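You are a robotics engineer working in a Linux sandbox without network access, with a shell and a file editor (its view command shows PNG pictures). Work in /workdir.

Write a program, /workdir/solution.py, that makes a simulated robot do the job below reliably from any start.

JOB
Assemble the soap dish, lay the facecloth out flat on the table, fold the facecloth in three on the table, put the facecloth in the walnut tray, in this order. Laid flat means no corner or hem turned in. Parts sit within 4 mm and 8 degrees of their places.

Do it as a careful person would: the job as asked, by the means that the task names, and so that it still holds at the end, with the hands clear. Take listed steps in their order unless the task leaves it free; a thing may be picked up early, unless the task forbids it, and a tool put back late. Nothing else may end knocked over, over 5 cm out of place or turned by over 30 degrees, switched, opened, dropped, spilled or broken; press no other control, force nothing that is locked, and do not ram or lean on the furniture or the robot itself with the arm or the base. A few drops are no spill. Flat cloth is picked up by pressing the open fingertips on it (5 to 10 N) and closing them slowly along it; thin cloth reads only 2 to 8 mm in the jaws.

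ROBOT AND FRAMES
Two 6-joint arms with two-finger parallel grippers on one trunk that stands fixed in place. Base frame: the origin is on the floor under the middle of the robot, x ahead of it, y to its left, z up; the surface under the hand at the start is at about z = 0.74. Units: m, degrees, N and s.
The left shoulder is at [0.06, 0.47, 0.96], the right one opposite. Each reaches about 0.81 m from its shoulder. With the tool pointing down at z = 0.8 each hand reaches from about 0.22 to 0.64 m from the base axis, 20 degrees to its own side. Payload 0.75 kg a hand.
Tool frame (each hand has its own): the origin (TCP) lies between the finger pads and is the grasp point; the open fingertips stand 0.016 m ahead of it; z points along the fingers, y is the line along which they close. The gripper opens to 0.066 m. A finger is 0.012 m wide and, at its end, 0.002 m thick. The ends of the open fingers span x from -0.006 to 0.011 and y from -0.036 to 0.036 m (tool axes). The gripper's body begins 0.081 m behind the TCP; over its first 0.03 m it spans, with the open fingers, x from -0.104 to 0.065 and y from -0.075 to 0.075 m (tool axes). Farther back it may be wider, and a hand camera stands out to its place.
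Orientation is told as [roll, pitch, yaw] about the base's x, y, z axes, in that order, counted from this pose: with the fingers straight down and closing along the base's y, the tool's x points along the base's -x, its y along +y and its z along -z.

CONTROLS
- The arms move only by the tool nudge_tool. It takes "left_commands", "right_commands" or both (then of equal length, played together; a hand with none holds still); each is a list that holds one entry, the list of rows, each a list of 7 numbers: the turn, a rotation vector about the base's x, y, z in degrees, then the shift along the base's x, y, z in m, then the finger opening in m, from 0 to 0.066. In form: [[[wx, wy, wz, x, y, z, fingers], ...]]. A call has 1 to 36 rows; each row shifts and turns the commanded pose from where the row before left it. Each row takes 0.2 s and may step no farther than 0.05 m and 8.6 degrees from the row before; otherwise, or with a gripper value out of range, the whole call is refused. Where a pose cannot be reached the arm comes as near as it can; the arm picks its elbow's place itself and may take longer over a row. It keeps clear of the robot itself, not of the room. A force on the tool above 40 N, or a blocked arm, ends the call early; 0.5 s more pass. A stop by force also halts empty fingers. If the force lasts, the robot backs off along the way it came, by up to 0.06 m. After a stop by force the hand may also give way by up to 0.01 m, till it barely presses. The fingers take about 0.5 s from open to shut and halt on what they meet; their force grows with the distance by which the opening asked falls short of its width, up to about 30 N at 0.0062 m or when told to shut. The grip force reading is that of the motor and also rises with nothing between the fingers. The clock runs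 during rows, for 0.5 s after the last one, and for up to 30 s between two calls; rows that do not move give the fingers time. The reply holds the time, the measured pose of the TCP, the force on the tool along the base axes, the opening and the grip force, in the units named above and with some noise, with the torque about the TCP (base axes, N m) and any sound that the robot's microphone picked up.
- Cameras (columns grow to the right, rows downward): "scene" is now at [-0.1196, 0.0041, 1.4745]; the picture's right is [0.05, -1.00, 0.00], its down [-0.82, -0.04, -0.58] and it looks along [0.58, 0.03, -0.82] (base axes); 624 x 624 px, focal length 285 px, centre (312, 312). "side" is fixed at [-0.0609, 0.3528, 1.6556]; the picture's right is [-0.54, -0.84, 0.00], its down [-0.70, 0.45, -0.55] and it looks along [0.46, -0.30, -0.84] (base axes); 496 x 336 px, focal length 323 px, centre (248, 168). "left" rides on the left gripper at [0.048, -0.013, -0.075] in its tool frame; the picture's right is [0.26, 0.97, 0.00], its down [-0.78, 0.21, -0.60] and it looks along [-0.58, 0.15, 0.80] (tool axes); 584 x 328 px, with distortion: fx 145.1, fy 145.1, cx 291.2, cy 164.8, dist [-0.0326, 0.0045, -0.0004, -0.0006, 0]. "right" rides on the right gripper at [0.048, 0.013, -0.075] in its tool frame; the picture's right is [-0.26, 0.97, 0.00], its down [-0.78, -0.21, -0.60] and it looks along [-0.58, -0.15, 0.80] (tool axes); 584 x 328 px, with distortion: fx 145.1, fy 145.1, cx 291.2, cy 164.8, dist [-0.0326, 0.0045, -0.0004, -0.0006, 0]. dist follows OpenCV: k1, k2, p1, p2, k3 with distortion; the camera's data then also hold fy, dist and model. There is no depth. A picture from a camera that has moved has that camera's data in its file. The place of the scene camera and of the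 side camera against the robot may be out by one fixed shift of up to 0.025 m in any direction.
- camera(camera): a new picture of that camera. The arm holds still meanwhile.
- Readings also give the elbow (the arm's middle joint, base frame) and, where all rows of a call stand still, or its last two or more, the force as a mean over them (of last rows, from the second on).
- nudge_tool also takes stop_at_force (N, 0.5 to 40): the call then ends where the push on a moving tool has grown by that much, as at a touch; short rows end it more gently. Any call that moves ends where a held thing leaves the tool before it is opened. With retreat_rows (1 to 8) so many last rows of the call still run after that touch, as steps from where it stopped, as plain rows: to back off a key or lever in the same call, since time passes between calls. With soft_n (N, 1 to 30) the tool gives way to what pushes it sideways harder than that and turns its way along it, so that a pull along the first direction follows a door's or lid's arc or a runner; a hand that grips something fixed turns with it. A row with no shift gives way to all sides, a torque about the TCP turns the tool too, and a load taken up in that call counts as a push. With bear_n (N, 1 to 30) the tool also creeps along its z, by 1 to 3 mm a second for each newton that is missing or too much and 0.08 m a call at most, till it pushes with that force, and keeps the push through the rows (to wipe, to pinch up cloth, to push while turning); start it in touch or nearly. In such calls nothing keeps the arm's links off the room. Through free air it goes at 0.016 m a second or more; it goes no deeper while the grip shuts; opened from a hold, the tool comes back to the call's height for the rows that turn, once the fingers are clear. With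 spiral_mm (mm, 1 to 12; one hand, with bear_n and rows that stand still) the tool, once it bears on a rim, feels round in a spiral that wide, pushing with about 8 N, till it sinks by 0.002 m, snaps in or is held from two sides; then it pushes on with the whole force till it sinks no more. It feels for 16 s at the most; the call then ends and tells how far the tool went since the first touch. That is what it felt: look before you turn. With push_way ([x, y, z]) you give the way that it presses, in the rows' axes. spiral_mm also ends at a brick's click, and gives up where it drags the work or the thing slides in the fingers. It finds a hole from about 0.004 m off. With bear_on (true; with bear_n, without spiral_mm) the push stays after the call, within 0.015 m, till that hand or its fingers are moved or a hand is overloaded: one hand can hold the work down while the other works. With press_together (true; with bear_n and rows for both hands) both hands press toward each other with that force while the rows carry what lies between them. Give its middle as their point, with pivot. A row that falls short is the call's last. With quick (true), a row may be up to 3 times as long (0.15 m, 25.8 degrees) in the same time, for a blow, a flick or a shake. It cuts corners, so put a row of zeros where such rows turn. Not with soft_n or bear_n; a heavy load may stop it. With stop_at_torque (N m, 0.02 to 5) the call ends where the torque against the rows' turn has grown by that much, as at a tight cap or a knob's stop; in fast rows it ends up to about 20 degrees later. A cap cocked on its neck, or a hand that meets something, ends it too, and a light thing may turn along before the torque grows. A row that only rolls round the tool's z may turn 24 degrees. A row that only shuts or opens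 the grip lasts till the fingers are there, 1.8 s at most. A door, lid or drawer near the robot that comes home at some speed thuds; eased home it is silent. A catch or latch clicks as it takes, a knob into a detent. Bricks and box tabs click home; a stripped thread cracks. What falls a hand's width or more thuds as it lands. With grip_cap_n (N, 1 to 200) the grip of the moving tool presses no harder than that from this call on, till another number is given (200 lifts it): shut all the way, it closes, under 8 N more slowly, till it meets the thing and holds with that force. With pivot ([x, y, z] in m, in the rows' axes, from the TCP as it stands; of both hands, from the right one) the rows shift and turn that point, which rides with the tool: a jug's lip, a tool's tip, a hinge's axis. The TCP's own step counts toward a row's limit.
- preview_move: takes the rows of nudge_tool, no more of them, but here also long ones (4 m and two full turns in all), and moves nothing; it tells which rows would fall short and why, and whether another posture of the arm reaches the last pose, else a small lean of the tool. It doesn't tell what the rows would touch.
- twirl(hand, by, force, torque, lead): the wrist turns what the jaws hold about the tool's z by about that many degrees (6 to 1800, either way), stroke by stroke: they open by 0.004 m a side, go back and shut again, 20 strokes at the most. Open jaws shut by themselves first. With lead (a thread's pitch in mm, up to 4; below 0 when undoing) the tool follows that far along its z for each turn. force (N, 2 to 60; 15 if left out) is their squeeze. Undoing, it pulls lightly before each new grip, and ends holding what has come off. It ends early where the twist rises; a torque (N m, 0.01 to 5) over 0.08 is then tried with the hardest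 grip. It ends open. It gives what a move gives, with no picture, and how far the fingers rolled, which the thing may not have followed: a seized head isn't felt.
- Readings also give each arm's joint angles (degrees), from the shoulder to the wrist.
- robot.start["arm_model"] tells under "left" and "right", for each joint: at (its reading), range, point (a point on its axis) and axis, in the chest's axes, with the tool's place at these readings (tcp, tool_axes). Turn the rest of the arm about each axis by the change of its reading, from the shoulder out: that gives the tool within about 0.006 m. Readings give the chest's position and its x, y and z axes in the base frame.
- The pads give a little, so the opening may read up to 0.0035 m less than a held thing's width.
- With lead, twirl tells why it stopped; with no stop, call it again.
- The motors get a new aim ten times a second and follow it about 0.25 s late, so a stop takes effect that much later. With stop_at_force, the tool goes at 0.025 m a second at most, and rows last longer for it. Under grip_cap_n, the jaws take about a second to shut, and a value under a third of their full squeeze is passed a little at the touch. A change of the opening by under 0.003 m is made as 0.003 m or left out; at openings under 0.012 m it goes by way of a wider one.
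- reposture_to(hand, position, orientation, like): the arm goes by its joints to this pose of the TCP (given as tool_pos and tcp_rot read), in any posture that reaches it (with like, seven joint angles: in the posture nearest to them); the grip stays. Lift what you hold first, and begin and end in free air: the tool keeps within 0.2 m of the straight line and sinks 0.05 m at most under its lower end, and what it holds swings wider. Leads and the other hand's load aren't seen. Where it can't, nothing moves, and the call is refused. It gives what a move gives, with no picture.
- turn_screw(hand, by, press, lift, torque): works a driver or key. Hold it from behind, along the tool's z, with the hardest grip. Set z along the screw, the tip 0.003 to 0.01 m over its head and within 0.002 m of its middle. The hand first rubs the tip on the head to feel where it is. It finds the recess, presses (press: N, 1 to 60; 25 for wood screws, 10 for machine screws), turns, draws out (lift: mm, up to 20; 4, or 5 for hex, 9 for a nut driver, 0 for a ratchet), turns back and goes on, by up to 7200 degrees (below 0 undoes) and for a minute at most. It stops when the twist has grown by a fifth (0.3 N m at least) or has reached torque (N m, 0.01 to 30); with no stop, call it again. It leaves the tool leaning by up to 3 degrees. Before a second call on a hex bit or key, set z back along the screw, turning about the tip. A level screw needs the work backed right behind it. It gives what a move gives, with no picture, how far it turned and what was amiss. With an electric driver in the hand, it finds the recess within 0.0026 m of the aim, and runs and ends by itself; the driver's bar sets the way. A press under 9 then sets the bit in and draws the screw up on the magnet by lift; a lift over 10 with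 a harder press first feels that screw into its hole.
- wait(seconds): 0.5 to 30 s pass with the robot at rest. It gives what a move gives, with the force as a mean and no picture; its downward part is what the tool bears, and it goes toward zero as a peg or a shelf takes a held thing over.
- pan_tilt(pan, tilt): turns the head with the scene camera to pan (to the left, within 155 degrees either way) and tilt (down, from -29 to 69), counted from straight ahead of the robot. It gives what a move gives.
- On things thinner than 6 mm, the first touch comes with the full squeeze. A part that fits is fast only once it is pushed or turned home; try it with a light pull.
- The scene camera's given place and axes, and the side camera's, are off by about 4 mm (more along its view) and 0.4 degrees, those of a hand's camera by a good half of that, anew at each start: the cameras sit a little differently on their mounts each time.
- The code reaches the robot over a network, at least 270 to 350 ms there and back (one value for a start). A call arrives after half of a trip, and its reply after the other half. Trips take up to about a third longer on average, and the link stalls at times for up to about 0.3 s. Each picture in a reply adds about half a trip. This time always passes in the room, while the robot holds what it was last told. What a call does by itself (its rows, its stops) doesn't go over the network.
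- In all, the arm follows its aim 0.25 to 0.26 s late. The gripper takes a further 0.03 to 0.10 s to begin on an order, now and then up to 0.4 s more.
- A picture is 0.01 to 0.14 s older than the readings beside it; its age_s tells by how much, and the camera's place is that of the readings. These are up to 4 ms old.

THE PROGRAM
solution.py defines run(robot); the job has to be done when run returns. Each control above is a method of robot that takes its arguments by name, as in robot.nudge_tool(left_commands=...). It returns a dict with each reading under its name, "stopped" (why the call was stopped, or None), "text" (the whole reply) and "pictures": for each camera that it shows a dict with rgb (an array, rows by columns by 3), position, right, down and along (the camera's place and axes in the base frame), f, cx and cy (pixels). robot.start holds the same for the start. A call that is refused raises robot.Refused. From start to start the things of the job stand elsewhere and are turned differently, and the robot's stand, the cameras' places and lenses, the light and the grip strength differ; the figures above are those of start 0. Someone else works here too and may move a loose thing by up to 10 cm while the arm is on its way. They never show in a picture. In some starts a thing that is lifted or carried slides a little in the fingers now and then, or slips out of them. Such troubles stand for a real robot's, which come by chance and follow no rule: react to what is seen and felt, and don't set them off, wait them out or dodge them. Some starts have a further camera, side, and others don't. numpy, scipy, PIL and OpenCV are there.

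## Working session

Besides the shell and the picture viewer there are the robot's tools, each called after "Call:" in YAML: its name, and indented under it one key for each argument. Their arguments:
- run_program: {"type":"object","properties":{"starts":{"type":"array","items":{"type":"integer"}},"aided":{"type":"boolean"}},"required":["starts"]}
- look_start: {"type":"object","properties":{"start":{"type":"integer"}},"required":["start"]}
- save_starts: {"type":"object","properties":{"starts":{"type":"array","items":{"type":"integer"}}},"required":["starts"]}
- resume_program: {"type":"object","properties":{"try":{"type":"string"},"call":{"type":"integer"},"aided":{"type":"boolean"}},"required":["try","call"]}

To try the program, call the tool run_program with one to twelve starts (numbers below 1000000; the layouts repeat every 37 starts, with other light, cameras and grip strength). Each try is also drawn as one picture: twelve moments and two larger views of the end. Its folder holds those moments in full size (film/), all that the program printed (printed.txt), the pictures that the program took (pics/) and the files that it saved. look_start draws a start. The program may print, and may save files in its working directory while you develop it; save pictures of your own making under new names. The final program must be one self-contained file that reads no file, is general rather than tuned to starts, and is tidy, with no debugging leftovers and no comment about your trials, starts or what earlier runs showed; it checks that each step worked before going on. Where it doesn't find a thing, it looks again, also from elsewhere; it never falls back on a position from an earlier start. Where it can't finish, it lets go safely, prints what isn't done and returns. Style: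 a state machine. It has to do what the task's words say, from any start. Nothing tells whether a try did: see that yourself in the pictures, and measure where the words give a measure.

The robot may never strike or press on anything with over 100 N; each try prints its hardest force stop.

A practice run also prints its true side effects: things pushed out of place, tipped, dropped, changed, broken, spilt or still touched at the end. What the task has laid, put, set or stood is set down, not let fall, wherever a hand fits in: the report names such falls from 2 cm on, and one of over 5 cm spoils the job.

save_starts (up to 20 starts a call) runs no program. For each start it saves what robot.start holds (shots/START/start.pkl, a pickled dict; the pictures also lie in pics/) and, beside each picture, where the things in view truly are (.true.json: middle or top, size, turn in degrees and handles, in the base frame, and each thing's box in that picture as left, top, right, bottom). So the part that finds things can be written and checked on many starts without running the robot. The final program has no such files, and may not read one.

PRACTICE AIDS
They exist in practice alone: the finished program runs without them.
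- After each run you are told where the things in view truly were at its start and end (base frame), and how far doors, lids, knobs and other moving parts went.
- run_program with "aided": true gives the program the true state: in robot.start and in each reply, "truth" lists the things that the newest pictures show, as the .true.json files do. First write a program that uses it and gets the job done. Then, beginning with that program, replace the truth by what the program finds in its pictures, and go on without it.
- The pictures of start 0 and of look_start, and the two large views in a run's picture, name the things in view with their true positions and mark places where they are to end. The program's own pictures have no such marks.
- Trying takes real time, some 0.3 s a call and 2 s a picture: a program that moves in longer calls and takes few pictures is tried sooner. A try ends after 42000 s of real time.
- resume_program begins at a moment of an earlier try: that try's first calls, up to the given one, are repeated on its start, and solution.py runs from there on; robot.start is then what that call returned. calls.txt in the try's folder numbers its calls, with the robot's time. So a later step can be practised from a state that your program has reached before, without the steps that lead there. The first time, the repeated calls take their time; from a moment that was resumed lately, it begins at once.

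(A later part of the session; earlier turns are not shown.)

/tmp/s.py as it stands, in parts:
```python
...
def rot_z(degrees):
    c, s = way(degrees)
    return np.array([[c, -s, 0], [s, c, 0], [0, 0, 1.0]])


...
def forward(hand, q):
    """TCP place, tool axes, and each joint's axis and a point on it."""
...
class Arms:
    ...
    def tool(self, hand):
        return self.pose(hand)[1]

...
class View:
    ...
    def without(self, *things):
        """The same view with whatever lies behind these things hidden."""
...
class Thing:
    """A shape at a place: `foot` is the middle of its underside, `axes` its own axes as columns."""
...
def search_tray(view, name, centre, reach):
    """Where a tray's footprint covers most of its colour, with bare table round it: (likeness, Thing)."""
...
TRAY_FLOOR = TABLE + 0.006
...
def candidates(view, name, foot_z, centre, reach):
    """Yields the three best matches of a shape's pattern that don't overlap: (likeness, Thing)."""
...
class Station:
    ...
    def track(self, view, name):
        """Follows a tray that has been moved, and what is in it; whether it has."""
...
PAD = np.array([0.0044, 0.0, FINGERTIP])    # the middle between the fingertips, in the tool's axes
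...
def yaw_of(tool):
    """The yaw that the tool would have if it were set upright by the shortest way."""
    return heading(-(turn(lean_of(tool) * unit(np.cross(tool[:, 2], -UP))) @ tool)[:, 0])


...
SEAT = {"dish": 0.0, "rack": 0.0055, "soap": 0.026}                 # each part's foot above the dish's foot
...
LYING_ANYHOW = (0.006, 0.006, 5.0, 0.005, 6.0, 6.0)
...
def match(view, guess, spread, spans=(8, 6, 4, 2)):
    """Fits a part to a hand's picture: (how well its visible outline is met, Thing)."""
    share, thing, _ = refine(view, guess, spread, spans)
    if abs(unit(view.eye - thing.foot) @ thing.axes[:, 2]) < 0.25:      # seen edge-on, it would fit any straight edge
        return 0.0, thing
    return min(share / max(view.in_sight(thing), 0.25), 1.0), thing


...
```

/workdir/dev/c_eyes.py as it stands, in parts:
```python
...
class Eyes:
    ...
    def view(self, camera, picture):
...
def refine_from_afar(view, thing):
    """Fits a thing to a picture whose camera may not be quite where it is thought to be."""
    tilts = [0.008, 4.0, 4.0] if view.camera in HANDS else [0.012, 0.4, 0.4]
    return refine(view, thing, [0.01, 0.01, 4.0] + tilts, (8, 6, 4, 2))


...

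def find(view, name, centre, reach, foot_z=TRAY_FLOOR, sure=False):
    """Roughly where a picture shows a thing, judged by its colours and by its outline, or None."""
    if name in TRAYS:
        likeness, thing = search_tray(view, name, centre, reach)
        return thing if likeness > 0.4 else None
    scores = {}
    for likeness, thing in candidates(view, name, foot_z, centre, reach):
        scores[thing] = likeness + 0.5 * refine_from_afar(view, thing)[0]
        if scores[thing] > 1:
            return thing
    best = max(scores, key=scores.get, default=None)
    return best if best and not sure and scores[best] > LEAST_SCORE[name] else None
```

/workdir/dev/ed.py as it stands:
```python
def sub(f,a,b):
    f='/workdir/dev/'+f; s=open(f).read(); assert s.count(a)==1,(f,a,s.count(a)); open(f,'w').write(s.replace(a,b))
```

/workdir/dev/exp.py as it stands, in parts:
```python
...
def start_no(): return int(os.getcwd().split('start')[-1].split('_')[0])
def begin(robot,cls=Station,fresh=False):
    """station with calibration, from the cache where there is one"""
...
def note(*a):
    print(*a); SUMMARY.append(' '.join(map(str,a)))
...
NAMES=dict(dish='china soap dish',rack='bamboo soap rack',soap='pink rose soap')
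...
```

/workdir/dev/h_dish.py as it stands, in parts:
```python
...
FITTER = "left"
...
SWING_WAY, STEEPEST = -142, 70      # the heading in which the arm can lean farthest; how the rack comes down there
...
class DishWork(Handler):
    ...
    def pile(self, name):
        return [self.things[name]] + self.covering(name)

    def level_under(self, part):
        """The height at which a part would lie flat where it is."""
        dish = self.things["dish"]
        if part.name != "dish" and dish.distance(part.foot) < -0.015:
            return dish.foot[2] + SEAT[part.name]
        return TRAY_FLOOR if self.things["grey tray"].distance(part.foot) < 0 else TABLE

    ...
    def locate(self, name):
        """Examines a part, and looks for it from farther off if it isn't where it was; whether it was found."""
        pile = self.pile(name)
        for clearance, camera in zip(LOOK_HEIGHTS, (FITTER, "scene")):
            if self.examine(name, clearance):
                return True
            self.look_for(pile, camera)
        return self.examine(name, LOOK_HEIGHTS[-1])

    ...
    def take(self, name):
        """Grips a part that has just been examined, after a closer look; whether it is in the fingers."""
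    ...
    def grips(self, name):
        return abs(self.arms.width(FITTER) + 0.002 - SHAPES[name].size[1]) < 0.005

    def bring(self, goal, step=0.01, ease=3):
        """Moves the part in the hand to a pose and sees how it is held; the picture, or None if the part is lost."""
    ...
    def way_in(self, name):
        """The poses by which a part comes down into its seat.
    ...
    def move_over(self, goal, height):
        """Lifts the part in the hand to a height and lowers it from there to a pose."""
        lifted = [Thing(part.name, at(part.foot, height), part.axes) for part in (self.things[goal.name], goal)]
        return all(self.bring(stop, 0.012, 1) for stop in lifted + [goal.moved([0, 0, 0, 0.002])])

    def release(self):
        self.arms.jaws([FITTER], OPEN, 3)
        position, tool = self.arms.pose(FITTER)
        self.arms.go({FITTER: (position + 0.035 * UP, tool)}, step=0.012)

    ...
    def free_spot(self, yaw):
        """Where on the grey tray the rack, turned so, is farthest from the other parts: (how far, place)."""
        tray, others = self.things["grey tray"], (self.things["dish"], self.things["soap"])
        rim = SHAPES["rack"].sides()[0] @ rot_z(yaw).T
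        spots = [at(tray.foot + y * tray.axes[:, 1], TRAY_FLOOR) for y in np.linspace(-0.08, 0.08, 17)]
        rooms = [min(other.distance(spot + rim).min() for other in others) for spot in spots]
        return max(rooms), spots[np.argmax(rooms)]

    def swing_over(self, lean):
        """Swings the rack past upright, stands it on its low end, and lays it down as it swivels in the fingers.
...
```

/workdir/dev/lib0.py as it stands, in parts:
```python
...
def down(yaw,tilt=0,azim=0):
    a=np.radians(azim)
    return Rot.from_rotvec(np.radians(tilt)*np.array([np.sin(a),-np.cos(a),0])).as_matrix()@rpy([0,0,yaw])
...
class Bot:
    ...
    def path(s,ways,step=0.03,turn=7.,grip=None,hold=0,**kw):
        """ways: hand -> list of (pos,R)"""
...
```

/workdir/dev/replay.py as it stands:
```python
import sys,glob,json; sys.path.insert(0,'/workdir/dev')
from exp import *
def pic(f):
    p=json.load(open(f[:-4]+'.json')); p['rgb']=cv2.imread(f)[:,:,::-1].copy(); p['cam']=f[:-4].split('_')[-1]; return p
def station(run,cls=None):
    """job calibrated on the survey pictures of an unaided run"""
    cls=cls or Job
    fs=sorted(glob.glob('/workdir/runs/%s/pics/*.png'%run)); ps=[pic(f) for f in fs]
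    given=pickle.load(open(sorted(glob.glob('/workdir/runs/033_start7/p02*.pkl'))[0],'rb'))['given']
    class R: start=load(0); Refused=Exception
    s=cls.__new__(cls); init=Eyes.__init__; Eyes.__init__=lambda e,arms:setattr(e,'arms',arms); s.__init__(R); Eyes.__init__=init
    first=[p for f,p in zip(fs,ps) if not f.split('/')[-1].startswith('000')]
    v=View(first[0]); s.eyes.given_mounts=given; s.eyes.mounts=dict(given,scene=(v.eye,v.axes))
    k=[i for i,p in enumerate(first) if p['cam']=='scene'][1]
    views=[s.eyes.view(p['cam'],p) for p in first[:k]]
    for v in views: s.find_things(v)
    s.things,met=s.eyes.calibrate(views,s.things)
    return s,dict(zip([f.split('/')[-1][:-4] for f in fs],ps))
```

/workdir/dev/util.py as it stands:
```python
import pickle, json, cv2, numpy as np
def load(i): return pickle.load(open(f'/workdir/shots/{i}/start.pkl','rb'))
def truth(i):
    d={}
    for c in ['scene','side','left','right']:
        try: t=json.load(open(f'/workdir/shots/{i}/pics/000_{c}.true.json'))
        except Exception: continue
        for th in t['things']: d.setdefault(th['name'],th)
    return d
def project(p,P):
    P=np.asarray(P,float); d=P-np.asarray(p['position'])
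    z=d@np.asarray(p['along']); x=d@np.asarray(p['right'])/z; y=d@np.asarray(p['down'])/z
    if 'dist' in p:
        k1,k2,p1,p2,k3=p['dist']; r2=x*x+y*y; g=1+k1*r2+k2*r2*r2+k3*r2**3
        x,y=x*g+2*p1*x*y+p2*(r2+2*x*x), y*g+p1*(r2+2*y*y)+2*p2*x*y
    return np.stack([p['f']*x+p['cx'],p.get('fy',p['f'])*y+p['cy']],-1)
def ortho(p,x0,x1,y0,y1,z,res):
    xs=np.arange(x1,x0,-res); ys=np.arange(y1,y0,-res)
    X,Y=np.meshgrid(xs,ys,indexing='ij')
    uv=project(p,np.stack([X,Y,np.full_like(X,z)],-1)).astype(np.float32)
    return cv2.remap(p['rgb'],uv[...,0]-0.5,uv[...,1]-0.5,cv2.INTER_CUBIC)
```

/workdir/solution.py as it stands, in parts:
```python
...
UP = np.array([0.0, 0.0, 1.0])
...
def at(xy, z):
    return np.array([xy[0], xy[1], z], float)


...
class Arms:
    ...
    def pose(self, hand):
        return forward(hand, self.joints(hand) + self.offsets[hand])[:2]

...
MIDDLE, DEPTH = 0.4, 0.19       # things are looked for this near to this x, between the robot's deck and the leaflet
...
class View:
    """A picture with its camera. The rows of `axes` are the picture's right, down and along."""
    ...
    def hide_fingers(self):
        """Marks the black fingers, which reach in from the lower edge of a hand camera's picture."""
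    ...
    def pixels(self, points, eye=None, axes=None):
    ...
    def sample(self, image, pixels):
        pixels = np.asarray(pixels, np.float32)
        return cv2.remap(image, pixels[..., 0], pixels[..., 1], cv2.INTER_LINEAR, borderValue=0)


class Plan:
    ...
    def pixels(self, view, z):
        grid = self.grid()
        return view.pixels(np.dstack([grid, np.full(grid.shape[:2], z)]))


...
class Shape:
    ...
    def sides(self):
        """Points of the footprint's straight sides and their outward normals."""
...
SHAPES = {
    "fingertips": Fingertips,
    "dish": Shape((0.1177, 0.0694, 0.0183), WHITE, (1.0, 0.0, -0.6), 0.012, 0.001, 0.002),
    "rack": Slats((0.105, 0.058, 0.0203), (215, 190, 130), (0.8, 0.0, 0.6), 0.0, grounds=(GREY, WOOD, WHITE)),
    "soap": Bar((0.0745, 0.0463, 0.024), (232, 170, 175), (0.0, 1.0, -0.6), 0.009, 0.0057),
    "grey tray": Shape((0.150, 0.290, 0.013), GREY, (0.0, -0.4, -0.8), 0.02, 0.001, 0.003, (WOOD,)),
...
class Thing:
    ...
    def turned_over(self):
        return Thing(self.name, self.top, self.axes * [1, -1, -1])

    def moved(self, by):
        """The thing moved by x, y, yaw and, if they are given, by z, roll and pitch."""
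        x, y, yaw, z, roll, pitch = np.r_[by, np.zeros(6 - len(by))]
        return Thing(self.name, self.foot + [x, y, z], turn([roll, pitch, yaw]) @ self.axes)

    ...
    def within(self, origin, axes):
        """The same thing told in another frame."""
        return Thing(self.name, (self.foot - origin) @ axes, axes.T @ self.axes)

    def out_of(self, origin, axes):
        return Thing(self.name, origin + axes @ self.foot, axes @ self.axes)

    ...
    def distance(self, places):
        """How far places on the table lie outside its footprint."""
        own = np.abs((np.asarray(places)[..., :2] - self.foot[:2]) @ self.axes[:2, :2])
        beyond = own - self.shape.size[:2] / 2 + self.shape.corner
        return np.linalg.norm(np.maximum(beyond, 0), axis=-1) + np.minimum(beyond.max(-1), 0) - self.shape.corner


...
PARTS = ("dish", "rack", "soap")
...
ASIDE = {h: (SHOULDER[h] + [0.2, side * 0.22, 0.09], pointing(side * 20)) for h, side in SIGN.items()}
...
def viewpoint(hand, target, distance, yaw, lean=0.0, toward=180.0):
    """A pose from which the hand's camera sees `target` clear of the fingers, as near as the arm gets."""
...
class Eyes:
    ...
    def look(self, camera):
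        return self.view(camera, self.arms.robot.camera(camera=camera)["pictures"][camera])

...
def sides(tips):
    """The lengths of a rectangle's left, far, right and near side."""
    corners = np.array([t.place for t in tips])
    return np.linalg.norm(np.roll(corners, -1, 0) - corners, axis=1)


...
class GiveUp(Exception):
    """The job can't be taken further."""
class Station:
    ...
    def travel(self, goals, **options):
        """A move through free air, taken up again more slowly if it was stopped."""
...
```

```bash
cd /workdir/dev && cat ed.py; grep -n "DEV" [a-i]_*.py | head -60; cat x_over.py | head -70
```

```text
def sub(f,a,b):
    f='/workdir/dev/'+f; s=open(f).read(); assert s.count(a)==1,(f,a,s.count(a)); open(f,'w').write(s.replace(a,b))
a_motion.py:26:LOG = []  # DEV
a_motion.py:192:        before = {h: (self.joints(h), self.torques(h)) for h in paths}  # DEV
a_motion.py:196:        for h in paths:  # DEV
a_motion.py:197:            LOG.append(dict(hand=h, q0=before[h][0], t0=before[h][1], q1=self.joints(h), t1=self.torques(h), goal=inverse(h, *poses[h][-1]) - self.offsets[h], run=runs[h], settle=settle, rise=self.friction[h][1].copy(), fall=self.friction[h][-1].copy(), width=self.width(h)))  # DEV
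c_eyes.py:72:        self.mount_dev = (shift, shares)  # DEV
c_eyes.py:111:        self.shares = [(views.index(v), n[:4], round(s, 2)) for (v, n, _), s in zip(seen, shares)]  # DEV
e_base.py:59:        print("   moved:", name, known.foot, found.foot)  # DEV
e_base.py:84:                print("   moved:", name)  # DEV
e_base.py:99:            print("   met", {k: round(v, 1) for k, v in met.items()})  # DEV
f_handle.py:137:            print("      seen", hand, None if seen is None else (seen - tip.place).round(3))  # DEV
f_handle.py:144:                print("      no room", hand)  # DEV
f_handle.py:151:        print("      off", *[(self.arms.position(h) - poses[h][0]).round(3) for h in poses], [round(lean_of(t)) for _, t in poses.values()])  # DEV
f_handle.py:159:        print("      held", [self.arms.width(h) for h in hands])  # DEV
f_handle.py:173:            print("      cut short:", self.arms.reply["stopped"], [l for l in self.arms.reply["text"].split("\n") if "reach" in l])  # DEV
f_handle.py:175:        print("      carried", self.arms.reply["stopped"], [self.arms.width(h) for h in paths], *[(self.arms.position(h) - paths[h][-1][0]).round(3) for h in paths])  # DEV
g_spread.py:110:        print("   drag", drag and (drag[0], drag[1].place, drag[2][-1]), hang)  # DEV
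h_dish.py:79:        self.dev_bands = bands  # DEV
h_dish.py:89:            print("      dish round rack %s yaw %.1f quality %.2f" % ((part.foot * 1000).round(1), part.yaw, quality))  # DEV
h_dish.py:110:            print("      on its back %.2f against %.2f" % (back[0], quality), bars_on_top(view, back[1]))  # DEV
h_dish.py:113:        print("      %s %s yaw %.1f tilt %.1f quality %.2f" % (name, (part.foot * 1000).round(1), part.yaw, part.tilt, quality))  # DEV
h_dish.py:140:            print("      looked for", top.name, camera, found and found.foot)  # DEV
h_dish.py:205:        print("      off", ((self.arms.position(FITTER) - self.grip_pose(name)[0]) * 1000).round(1))  # DEV
h_dish.py:224:            print("      lost:", self.arms.reply["stopped"], self.arms.width(FITTER))  # DEV
h_dish.py:229:        print("      off", ((part.foot - goal.foot) * 1000).round(1), "held", (part.within(*pose).foot * 1000).round(1), "tilt %.1f q %.2f" % (part.tilt, quality))  # DEV
h_dish.py:252:        print("      dish again", ((found.foot - dish.foot) * 1000).round(1), "%.2f of %.2f" % (share, view.in_sight(dish)))  # DEV
h_dish.py:315:        print("      lean %.1f room %.3f" % (lean, room), spot)  # DEV
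i_job.py:92:        print("   flaw %.2f" % flaw)  # DEV
i_job.py:109:            print("   spread %.1f" % cost, *[t.place for t in pair.values()])  # DEV
import sys; sys.path.insert(0,'/workdir/dev')
from exp import *
SPY=False
def truth(d,tag):
    note('  ',tag,*['%s %s y%s t%s |'%(n,d.truth[NAMES[n]]['centre'],d.truth[NAMES[n]].get('yaw'),d.truth[NAMES[n]].get('tilt')) for n in PARTS if NAMES[n] in d.truth])
class T(DevJob):
    spoil=plain=False; acts=''
    def grip_pose(s,name):
        if s.spoil:
            part=s.things[name]; return s.grips_across(part,np.copysign(Slats.BAR,part.axes[0,0]),40)[0]
        if s.plain:
            part=s.things[name].turned_over(); return s.grips_across(part,np.copysign(Slats.BAR,part.axes[0,0]))[0]
        return super().grip_pose(name)
    def swing_over(s,lean):
        s.acts+=' SWING%d'%lean; d=s.arms.robot; follow=s.arms.follow
        def spy(paths,**k):
            path=paths.get('left',[])
            if len(path)==6:
                for p in path:
                    follow({'left':[p]},**k); d.pic('left','arc',True); d.show('arc',('left',)); r=d.truth[NAMES['rack']]; note('      arc',r['centre'],r.get('tilt'),d.r['left_force'],d.r['left_grip_width'],d.r['stopped'])
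                return True
            r=follow(paths,**k)
            if len(path)==4: d.pic('left','swung',True); d.pic('scene','swung',True); d.show('swung',('left',)); truth(d,'swung')
            return r
        if SPY: s.arms.follow=spy
        r=super().swing_over(lean); s.arms.follow=follow; s.acts+=' %s %s'%(r,str(d.r['stopped'])[:18])
        return r
    def free_spot(s,yaw):
        r,p=super().free_spot(yaw)
        return (0 if start_no() in (18,5,34) and not s.spoil else r),p
    def turn_rack_over(s):
        s.acts+=' TURN'; d=s.arms.robot; super().turn_rack_over(); d.pic('left','after',True); truth(d,'after')
    def put(s,n):
        if n=='soap': raise GiveUp('rack is in')
        return super().put(n)
# (relative to, dx, dy, dyaw, height)
CASE={2:('dish',0,0,0,0.008),3:('dish',0,0.008,3,0.02),4:('dish',0,-0.13,20,0.0),5:('soap',0,-0.056,0,0.002),6:('dish',0.0,0.075,-8,0.02),8:('rack',0,0,80,0.002),
      11:('dish',0.01,0.03,25,0.02),18:('rack',0,0,0,0.002),27:('rack',0,0,-25,0.002),34:('dish',0.004,0,0,0.02),36:('rack',0.09,0,10,0.01),0:('rack',0,0,0,0.002),1:('rack',0,0.015,8,0.002)}
def mess(s,d):
    ref,dx,dy,dyaw,h=CASE[start_no()]
    s.locate('rack'); s.plain=True
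    if s.take('rack'):
        base=s.things[ref]; goal=Thing('rack',at(base.foot+[dx,dy,0],TRAY_FLOOR+h),rot_z(s.things['dish'].yaw+dyaw)).turned_over()
        s.move_over(goal,0.81)
    s.plain=False; s.release(); d.pic('left','mess',True); truth(d,'mess %s'%(CASE[start_no()],))
    s.things['rack']=s.things['rack'].level(s.level_under(s.things['rack']))
@quiet
def run(robot):
    d,s=begin(robot,T)
    d.extra=lambda:dict(mounts=s.eyes.mounts,given=s.eyes.given_mounts,offsets=s.arms.offsets,things=dict(s.things),friction=s.arms.friction)
    s.MOST_VISITS=dict(s.MOST_VISITS,assemble=7,explore=0)
    s.travel(ASIDE); s.locate('dish'); s.locate('rack'); s.spoil=True; s.turn_rack_over(); note(s.acts); s.spoil=False; mess(s,d); note('spoilt at call',d.calls)
    try: s.run('assemble')
    except GiveUp as e: truth(d,str(e))
```

```bash
cd /workdir/dev && cp ../solution.py v84.py.txt && mkdir -p v84 && cp [a-i]_*.py v84/ && sed -n 128,150p h_dish.py && sed -n 275,339p h_dish.py && python3 - <<'E'
from ed import sub
sub('c_eyes.py','''def find(view, name, centre''','''def stands_out(view, thing):
    """Whether a thing is much lighter than most of what lies round it, as a lit patch of a tray is not."""
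    rim, outward = thing.shape.sides()
    inside, around = (view.sample(view.shades, view.pixels(thing.foot + 0.013 * UP + ring @ thing.axes.T)[None])[..., 0]
                      for ring in (0.6 * rim, rim + 0.009 * outward))
    return np.median(inside) - np.percentile(around, 75) > 0.2


def find(view, name, centre''')
sub('c_eyes.py','''        scores[thing] = likeness + 0.5 * refine_from_afar(view, thing)[0]
        if scores[thing] > 1:
            return thing
''','''        if name != "dish" or stands_out(view, thing):
            scores[thing] = likeness + 0.5 * refine_from_afar(view, thing)[0]
            if scores[thing] > 1:
                return thing
''')
E
cat > t_lit2.py <<'E'
from rerun import *
import multiprocessing as mp
cv2.setNumThreads(1)
def one(run):
    fs=sorted(glob.glob('/workdir/runs/%s/pics/*.png'%run)); fs=[f for f in fs if not f.split('/')[-1].startswith('000')]
    sc=[f for f in fs if f.endswith('scene.png')]; out=[run]
    v=View(pic(sc[0])); v.camera='scene'; soap=find(v,'soap',(MIDDLE,0),0.65)
    for f in (sc[0],[f for f in fs if f.endswith('left.png')][0],sc[-1]):
        p=pic(f); v=View(p); v.camera=p['cam']
        if p['cam']=='left': v.hide_fingers()
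        t=find(v,'dish',soap.foot,0.28); out.append(None if t is None else tuple(np.round(t.foot[:2],2).tolist()))
    return out
if __name__=='__main__':
    runs=[d.split('/')[-1] for r in sys.argv[1].split(',') for d in sorted(glob.glob('/workdir/runs/%s_*'%r))]
    for o in mp.Pool(2).imap(one,runs,1): print(*o,flush=True)
E
timeout 560 python3 t_lit2.py 084,072
```

```text
            if np.linalg.norm(found.foot - known.foot) < 0.015 and abs(wrap(found.yaw - known.yaw, 180)) < 12:
                return True
        return False

    def look_for(self, pile, camera):
        """Looks from afar for parts that lay on each other; those below are taken to be under the top one."""
        self.travel({FITTER: ASIDE[FITTER] if camera == "scene" else viewpoint(FITTER, pile[0].foot, 0.28, 0, 12)})
        view = self.eyes.look(camera)
        self.track(view, "grey tray")
        for count in range(len(pile), 0, -1):
            top = pile[count - 1]
            found = find(view, top.name, top.foot, 0.2, self.level_under(top), sure=count < len(pile))
            print("      looked for", top.name, camera, found and found.foot)  # DEV
            if found:
                for part in pile[:count]:
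                    self.things[part.name] = Thing(part.name, at(found.foot, part.foot[2]), found.axes)

    def locate(self, name):
        """Examines a part, and looks for it from farther off if it isn't where it was; whether it was found."""
        pile = self.pile(name)
        for clearance, camera in zip(LOOK_HEIGHTS, (FITTER, "scene")):
            if self.examine(name, clearance):
                return True
    def release(self):
        self.arms.jaws([FITTER], OPEN, 3)
        position, tool = self.arms.pose(FITTER)
        self.arms.go({FITTER: (position + 0.035 * UP, tool)}, step=0.012)

    def put(self, name):
        """Takes a part that has just been examined and sets it in its seat, or back if the dish has been moved."""
        gone = False
        if self.take(name):
            origin, height = self.things[name], self.way_in(name)[0].foot[2]
            gone = self.bring(Thing(name, at(origin.foot, height), origin.axes), 0.012, 1) and not self.lower(name)
            if gone:
                self.move_over(origin, height)
        self.release()
        if gone:
            self.look_for(self.pile("dish"), FITTER)

    def take_off_soap(self):
        """Lays the soap, just examined, on the end of the grey tray that is farther from the dish."""
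        if self.take("soap"):
            soap, tray = self.things["soap"], self.things["grey tray"]
            spot = max((tray.foot + y * tray.axes[:, 1] for y in (0.1, -0.1)), key=self.things["dish"].distance)
            self.move_over(Thing("soap", at(spot, TRAY_FLOOR), rot_z(soap.yaw)), soap.foot[2] + 0.02)
        self.release()

    def free_spot(self, yaw):
        """Where on the grey tray the rack, turned so, is farthest from the other parts: (how far, place)."""
        tray, others = self.things["grey tray"], (self.things["dish"], self.things["soap"])
        rim = SHAPES["rack"].sides()[0] @ rot_z(yaw).T
        spots = [at(tray.foot + y * tray.axes[:, 1], TRAY_FLOOR) for y in np.linspace(-0.08, 0.08, 17)]
        rooms = [min(other.distance(spot + rim).min() for other in others) for spot in spots]
        return max(rooms), spots[np.argmax(rooms)]

    def swing_over(self, lean):
        """Swings the rack past upright, stands it on its low end, and lays it down as it swivels in the fingers.

        Where the grey tray has no room for that, it does so to the right of it. Returns whether it got that far."""
        tray, (room, spot) = self.things["grey tray"], self.free_spot(SWING_WAY)
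        if room < 0.004:
            spot = at(tray.foot[:2] + 0.215 * way(tray.yaw - 90), TABLE)
        print("      lean %.1f room %.3f" % (lean, room), spot)  # DEV
        arc = []
        for share in np.linspace(1, 0.05, 6):
            tool = pointing(SWING_WAY, 15 + share * (180 - STEEPEST - lean - 15), SWING_WAY)
            run, rise = (2 * Slats.BAR + 0.007) * way(share * STEEPEST)
            grip = spot + at((Slats.BAR - run) * way(SWING_WAY), 0.005 + rise)
            arc.append((grip - tool @ (PAD - 0.004 * UP), tool))
        swing = [tips_at(FITTER, self.tips(FITTER) + 0.12 * UP, self.things["rack"].yaw),
                 *(tips_at(FITTER, spot + 0.14 * UP, yaw) for yaw in (SWING_WAY / 2, SWING_WAY)),
                 (arc[0][0] + 0.04 * UP, arc[0][1])]
        if not self.arms.follow({FITTER: swing}, step=0.012, twist=5.0, settle=True) or not self.grips("rack"):
            return False
        self.arms.follow({FITTER: arc}, step=0.006, twist=3.0, free=False, stop_at_force=25)
        self.things["rack"] = Thing("rack", spot, rot_z(SWING_WAY + 180))
        return True

    def turn_rack_over(self):
        """Turns the rack from its back onto its feet, or first lays it where the fingers have room to lean."""
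        if self.take("rack"):
            lean, yaw = self.in_hand.tilt, self.things["grey tray"].yaw
            if not (lean > 25 and self.swing_over(lean)) and self.grips("rack"):
                laid = Thing("rack", self.free_spot(yaw)[1], rot_z(yaw)).turned_over()
                self.move_over(laid, self.things["rack"].foot[2] + 0.03)
        self.release()
        self.travel({FITTER: tips_at(FITTER, self.tips(FITTER) + 0.04 * UP, 0)})     # unwinds the wrist
084_start648 (0.3, 0.25) (0.3, 0.23) None
084_start649 (0.28, 0.13) (0.29, 0.11) None
084_start650 (0.34, 0.24) (0.31, 0.23) None
084_start651 (0.28, 0.24) (0.27, 0.24) None
084_start652 (0.32, 0.22) (0.31, 0.2) None
084_start653 (0.3, 0.19) (0.29, 0.21) None
084_start654 (0.27, 0.14) (0.28, 0.13) None
084_start655 (0.31, 0.19) (0.3, 0.2) None
084_start656 (0.25, 0.18) (0.26, 0.16) None
084_start657 (0.29, 0.22) (0.28, 0.23) None
084_start658 (0.32, 0.27) (0.31, 0.25) None
084_start659 (0.34, 0.23) (0.32, 0.22) None
072_start600 (0.27, 0.14) (0.25, 0.17) (0.27, 0.14)
072_start601 (0.33, 0.19) (0.32, 0.2) None
072_start602 (0.3, 0.24) (0.31, 0.25) None
072_start603 (0.29, 0.24) (0.29, 0.25) None
072_start604 (0.29, 0.26) (0.29, 0.26) None
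072_start605 (0.3, 0.1) (0.3, 0.12) None
072_start606 (0.29, 0.13) (0.3, 0.1) None
072_start607 (0.31, 0.17) (0.32, 0.16) None
072_start608 (0.31, 0.2) (0.3, 0.22) None
072_start609 (0.3, 0.17) (0.29, 0.19) None
072_start610 (0.26, 0.06) (0.26, 0.04) None
072_start611 (0.29, 0.24) (0.3, 0.23) None
```

```bash
cd /workdir/dev && cat > t_650c.py <<'E'
from rerun import *
for k in ('077_left','081_left','084_left','088_left','092_left'):
    s,P=station('084_start650') if k=='077_left' else (s,P)
    if k=='077_left':
        T0=dict(s.things); T0['rack']=Thing('rack',T0['dish'].foot+SEAT['rack']*UP,T0['dish'].axes)
    s.things=dict(T0)
    v=s.eyes.view('left',P[k]); pos,tool=forward('left',v.joints+s.arms.offsets['left'])[:2]
    tips=pos+tool@PAD
    q,soap=match(v,Thing('soap',tips-0.009*UP,rot_z(yaw_of(tool))),LYING_ANYHOW)
    b=v.without(soap)
    print(k,'soap',soap.foot,'%.2f'%q,'tray search %.2f'%search_tray(b,'grey tray',T0['grey tray'].foot,0.25)[0],search_tray(b,'grey tray',T0['grey tray'].foot,0.25)[1].foot,'track',s.track(b,'grey tray'),s.things['grey tray'].foot,s.things['rack'].foot)
    for name in ('rack','dish'):
        print('     ',name,*['%.2f+%.2f/2 %s |'%(l,refine_from_afar(b,t)[0],t.foot[:2]) for l,t in candidates(b,name,TRAY_FLOOR,T0['dish'].foot,0.2)])
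E
timeout 500 python3 t_650c.py
```

```text
077_left soap [0.291 0.418 0.787] 1.00 tray search 0.35 [0.234 0.568 0.74 ] track False [0.304 0.318 0.74 ] [0.315 0.231 0.751]
      rack 0.39+0.30/2 [0.41  0.442] | 0.33+0.22/2 [0.311 0.25 ] | 0.30+0.13/2 [0.215 0.474] |
      dish 0.53+0.00/2 [0.324 0.433] | 0.51+0.14/2 [0.332 0.434] | 0.52+0.12/2 [0.342 0.435] |
081_left soap [0.315 0.234 0.774] 1.00 tray search 0.38 [0.304 0.298 0.74 ] track False [0.304 0.318 0.74 ] [0.315 0.231 0.751]
      rack 0.44+0.03/2 [0.328 0.09 ] | 0.46+0.26/2 [0.313 0.178] | 0.42+0.12/2 [0.217 0.345] |
      dish 0.55+0.56/2 [0.262 0.356] | 0.60+0.56/2 [0.259 0.366] | 0.61+0.30/2 [0.255 0.377] |
   moved: grey tray [0.304 0.318 0.74 ] [0.308 0.285 0.74 ]
084_left soap [0.317 0.229 0.78 ] 1.00 tray search 0.39 [0.304 0.293 0.74 ] track True [0.308 0.285 0.74 ] [0.319 0.198 0.751]
      rack 0.44+0.03/2 [0.334 0.073] | 0.44+0.15/2 [0.217 0.341] | 0.43+0.24/2 [0.313 0.172] |
      dish 0.54+0.55/2 [0.262 0.354] | 0.60+0.55/2 [0.259 0.364] | 0.61+0.36/2 [0.256 0.373] |
088_left soap [0.318 0.228 0.786] 1.00 tray search 0.39 [0.304 0.293 0.74 ] track False [0.304 0.318 0.74 ] [0.315 0.231 0.751]
      rack 0.45+0.39/2 [0.216 0.414] | 0.42+0.17/2 [0.222 0.297] | 0.42+0.07/2 [0.335 0.069] |
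      dish 0.55+0.56/2 [0.262 0.354] | 0.60+0.56/2 [0.259 0.364] | 0.60+0.33/2 [0.256 0.373] |
092_left soap [0.291 0.413 0.79 ] 1.00 tray search 0.37 [0.554 0.568 0.74 ] track False [0.304 0.318 0.74 ] [0.315 0.231 0.751]
      rack 0.44+0.28/2 [0.404 0.439] | 0.36+0.08/2 [0.212 0.457] | 0.36+0.27/2 [0.469 0.468] |
      dish 0.56+0.02/2 [0.316 0.428] | 0.56+0.02/2 [0.322 0.433] | 0.53+0.02/2 [0.33  0.433] |
```

```bash
cd /workdir/dev && cat dbg.py; sed -n 38,70p exp.py; ls ../cal | tr '\n' ' '
```

```text
import pickle, numpy as np
np.set_printoptions(precision=3,suppress=True,linewidth=200)
class Dbg:
    """wraps the robot: saves each picture with readings and truth"""
    def __init__(s,robot):
        s.robot=robot; s.n=0; s.calls=-1; s.truth={}; s.start=robot.start; s.Refused=robot.Refused; s.tag=''; s.take(robot.start); s.r=robot.start; s.extra=lambda:{}
    def take(s,r):
        s.calls+=1
        if 'left_tool_pos' in r: s.r=r
        for t in r.get('truth',[])[::-1]: s.truth[t['name']]=t
        return r
    def __getattr__(s,k):
        f=getattr(s.robot,k); return lambda **kw: s.take(f(**kw))
    def camera(s,camera):
        r=s.take(s.robot.camera(camera=camera)); p=dict(r['pictures'][camera])
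        p['reading']={k:v for k,v in s.r.items() if k not in('pictures','text','truth')}; p['truth']=dict(s.truth); p['cam']=camera; p['tag']=s.tag; p.update(s.extra())
        pickle.dump(p,open('p%03d_%s_%s.pkl'%(s.n,camera,s.tag),'wb')); s.n+=1
        return r
    def pic(s,cam,tag='',quiet=False):
        s.tag=tag; s.camera(cam); s.tag=''
        c=s.truth.get('facecloth')
        if c and not quiet: print('   pic',s.n-1,cam,tag,c['own_corners'],c['lies_open'],c['top_z'], {k:v for k,v in c.items() if k not in('own_corners','lies_open','top_z','name','corners','box','centre')})
    def corners(s): return np.array(s.truth['facecloth']['own_corners'])
    def show(s,tag,hs=('left','right')):
        r=s.r
        print('%-10s t=%.1f stop=%s'%(tag,r['t'],r['stopped']),*['| %s %s %s F%s w%s'%(h[0],r[h+'_tool_pos'],r[h+'_tcp_rot'],r[h+'_force'],r[h+'_grip_width']) for h in hs],*[l for l in r['text'].split('\n') if 'reach' in l or 'sound' in l])
    def run(self,state='explore'):
        d=self.arms.robot
        while state!='finished':
            self.visits[state]+=1
            if self.visits[state]>self.MOST_VISITS[state]: raise GiveUp(state)
            d.tag=state; self.info=''; print('==',state,'pic',d.n,'call',d.calls,'t',self.arms.reply['t'])
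            n=d.n; self.acts=''; nxt=getattr(self,state)()
            note('%s p%d c%d %s%s'%(state,n,d.calls,self.info,self.acts)); state=nxt
    def look_at_cloth(self,z=CLOTH_TOP):
        o=super().look_at_cloth(z); d=self.arms.robot; c=d.truth.get('facecloth',{})
        if o is not None:
            r=o.rectangle(0); _,l,w=o.strip()
            self.info='open %s a%.2f '%(c.get('lies_open'),o.area/.0896)+(str((sides(r)*1000).round().astype(int))+' d%.1f'%max(t.doubt() for t in r) if r and o.area>.04 else 'box %.3f %.3f fill %.2f'%(l,w,o.area/l/w))
            if d.tag=='check': self.info+=' in %.3f'%self.things['walnut tray'].distance(o.points).max()
            print('  ',self.info,c.get('own_corners'))
        return o
    def spread(self,p): self.acts+=' spread'; return super().spread(p)
    def drag(self,h,*a): self.acts+=' drag '+h; return super().drag(h,*a)
    def hang_out(self,h): self.acts+=' hang '+h; return super().hang_out(h)
    def grab(self,o): self.acts+=' grab'; return super().grab(o)
    def put(self,n): self.acts+=' put '+n; return super().put(n)
    def take_off_soap(self): self.acts+=' soap off'; return super().take_off_soap()
    def pinch(self,t):
        ok=super().pinch(t)
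        if not ok: self.acts+=' NOPINCH'
        return ok
    def carry(self,p,**k):
        ok=super().carry(p,**k)
        if not ok: self.acts+=' LOST'
        return ok
    def track(self,v,n):
        ok=super().track(v,n)
        if ok: self.acts+=' MOVED '+n
0.pkl 1.pkl 11.pkl 18.pkl 2.pkl 27.pkl 3.pkl 34.pkl 36.pkl 4.pkl 5.pkl 6.pkl 8.pkl 
```

```bash
cd /workdir/dev && python3 - <<'E'
from ed import sub
sub('h_dish.py','''    def look_for(self, pile, camera):
        """Looks from afar for parts that lay on each other; those below are taken to be under the top one."""
        self.travel({FITTER: ASIDE[FITTER] if camera == "scene" else viewpoint(FITTER, pile[0].foot, 0.28, 0, 12)})
        view = self.eyes.look(camera)
        self.track(view, "grey tray")
        for count in range(len(pile), 0, -1):
            top = pile[count - 1]
            found = find(view, top.name, top.foot, 0.2, self.level_under(top), sure=count < len(pile))
''','''    def look_for(self, pile, camera, sure=False):
        """Looks from afar for parts that lay on each other; those below are taken to be under the top one."""
        view = self.eyes.look(camera)
        self.track(view, "grey tray")
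        for count in range(len(pile), 0, -1):
            top = pile[count - 1]
            found = find(view, top.name, top.foot, 0.2, self.level_under(top), sure or count < len(pile))
''')
sub('h_dish.py','''            self.look_for(pile, camera)
''','''            self.travel({FITTER: ASIDE[FITTER] if camera == "scene" else viewpoint(FITTER, pile[0].foot, 0.28, 0, 12)})
            self.look_for(pile, camera)
''')
sub('h_dish.py','''        lifted = [Thing(part.name, at(part.foot, height), part.axes) for part in (self.things[goal.name], goal)]
''','''        held = self.in_hand.out_of(*self.arms.pose(FITTER))
        lifted = [Thing(part.name, at(part.foot, height), part.axes) for part in (held, goal)]
''')
s=open('h_dish.py').read()
a=s.index('    def put(self, name):'); b=s.index('    def swing_over(self')
s=s[:a]+'''    def free_spot(self, name, yaw):
        """Where on the grey tray a part, turned so, is farthest from the other parts: (how far, place)."""
        tray, others = self.things["grey tray"], [self.things[other] for other in PARTS if other != name]
        rim, span = SHAPES[name].sides()[0] @ rot_z(yaw).T, 0.133 - SHAPES[name].size[0] / 2
        spots = [at(tray.foot + y * tray.axes[:, 1], TRAY_FLOOR) for y in np.linspace(-span, span, 17)]
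        rooms = [min(other.distance(spot + rim).min() for other in others) for spot in spots]
        return max(rooms), spots[np.argmax(rooms)]

    def lay_aside(self, name, height):
        """Carries the part in the hand at a height to where the grey tray has most room, and lays it down."""
        yaw = self.things["grey tray"].yaw
        laid = Thing(name, self.free_spot(name, yaw)[1], rot_z(yaw))
        self.move_over(laid.turned_over() if self.things[name].on_its_back else laid, height)

    def put(self, name):
        """Takes a part that has just been examined and sets it in its seat, or aside if the dish has been moved."""
        if self.take(name):
            part, height = self.things[name], self.way_in(name)[0].foot[2]
            lifted = Thing(name, at(part.foot, height), part.axes)
            if self.bring(lifted, 0.012, 1) and not self.lower(name) and self.bring(lifted, 0.012, 1):
                self.look_for([self.things[under] for under in PARTS[:PARTS.index(name)]], "scene", sure=True)
                self.lay_aside(name, height)
        self.release()

    def take_off_soap(self):
        if self.take("soap"):
            self.lay_aside("soap", self.things["soap"].foot[2] + 0.02)
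        self.release()

'''+s[b:]
open('h_dish.py','w').write(s)
sub('h_dish.py','self.free_spot(SWING_WAY)','self.free_spot("rack", SWING_WAY)')
sub('h_dish.py','''            lean, yaw = self.in_hand.tilt, self.things["grey tray"].yaw
            if not (lean > 25 and self.swing_over(lean)) and self.grips("rack"):
                laid = Thing("rack", self.free_spot(yaw)[1], rot_z(yaw)).turned_over()
                self.move_over(laid, self.things["rack"].foot[2] + 0.03)
''','''            lean = self.in_hand.tilt
            if not (lean > 25 and self.swing_over(lean)) and self.grips("rack"):
                self.lay_aside("rack", self.things["rack"].foot[2] + 0.03)
''')
E
cat > x_moved.py <<'E'
import sys; sys.path.insert(0,'/workdir/dev')
from exp import *
def truth(d,tag):
    note('  ',tag,*['%s %s y%s t%s |'%(n,d.truth[NAMES[n]]['centre'],d.truth[NAMES[n]].get('yaw'),d.truth[NAMES[n]].get('tilt')) for n in PARTS if NAMES[n] in d.truth])
# (part in the hand, what the program is wrong about, dx, dy, dyaw)
CASE={0:('soap','tray',0,0.053,0),1:('rack','tray',0.02,-0.07,6),2:('soap','tray',-0.03,-0.08,-8),3:('rack','dish',0.03,-0.05,10),4:('soap','dish',0.05,-0.04,0),5:('rack','tray',0.06,0.03,0),
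      6:('soap','tray',0.07,0,10),8:('rack','tray',0,0.09,0),11:('soap','dish',0,0.06,-10),18:('rack','dish',0,0.025,0),27:('soap','tray',0.01,-0.02,0),34:('rack','tray',-0.02,-0.095,0)}
class T(DevJob):
    fooled=False; acts=''
    def lower(s,name):
        part,what,dx,dy,dyaw=CASE[start_no()]
        if name==part and not s.fooled:
            s.fooled=True; base=s.things['grey tray' if what=='tray' else 'dish']; new=base.moved([dx,dy,dyaw]); s.true=dict(s.things)
            for n in ['dish']+['rack']*(name=='soap')+(['grey tray']+['soap']*(name=='rack'))*(what=='tray'):
                s.things[n]=s.things[n].within(base.foot,base.axes).out_of(new.foot,new.axes)
            note('fooled',CASE[start_no()])
        ok=super().lower(name); s.acts+='' if ok else ' GONE'
        return ok
    def look_for(s,pile,camera,sure=False):
        super().look_for(pile,camera,sure); s.acts+=' look_'+camera
        if s.fooled: note('   looked',camera,sure,*['%s %s'%(n,((s.things[n].foot-s.true[n].foot)[:2]*1000).round()) for n in ('grey tray','dish')])
    def lay_aside(s,name,h):
        super().lay_aside(name,h); d=s.arms.robot; d.pic('left','aside',True); truth(d,'aside')
    def flatten(s):
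        s.arms.robot.pic('scene','end',True); raise GiveUp('assembled')
@quiet
def run(robot):
    d,s=begin(robot,T)
    d.extra=lambda:dict(mounts=s.eyes.mounts,given=s.eyes.given_mounts,offsets=s.arms.offsets,things=dict(s.things),friction=s.arms.friction)
    s.MOST_VISITS=dict(s.MOST_VISITS,assemble=8,explore=1)
    s.travel(ASIDE)
    try: s.run('assemble')
    except GiveUp as e: truth(d,str(e))
E
python3 -c "import x_moved" && cp x_moved.py ../solution.py
```

```text
(no output)
```

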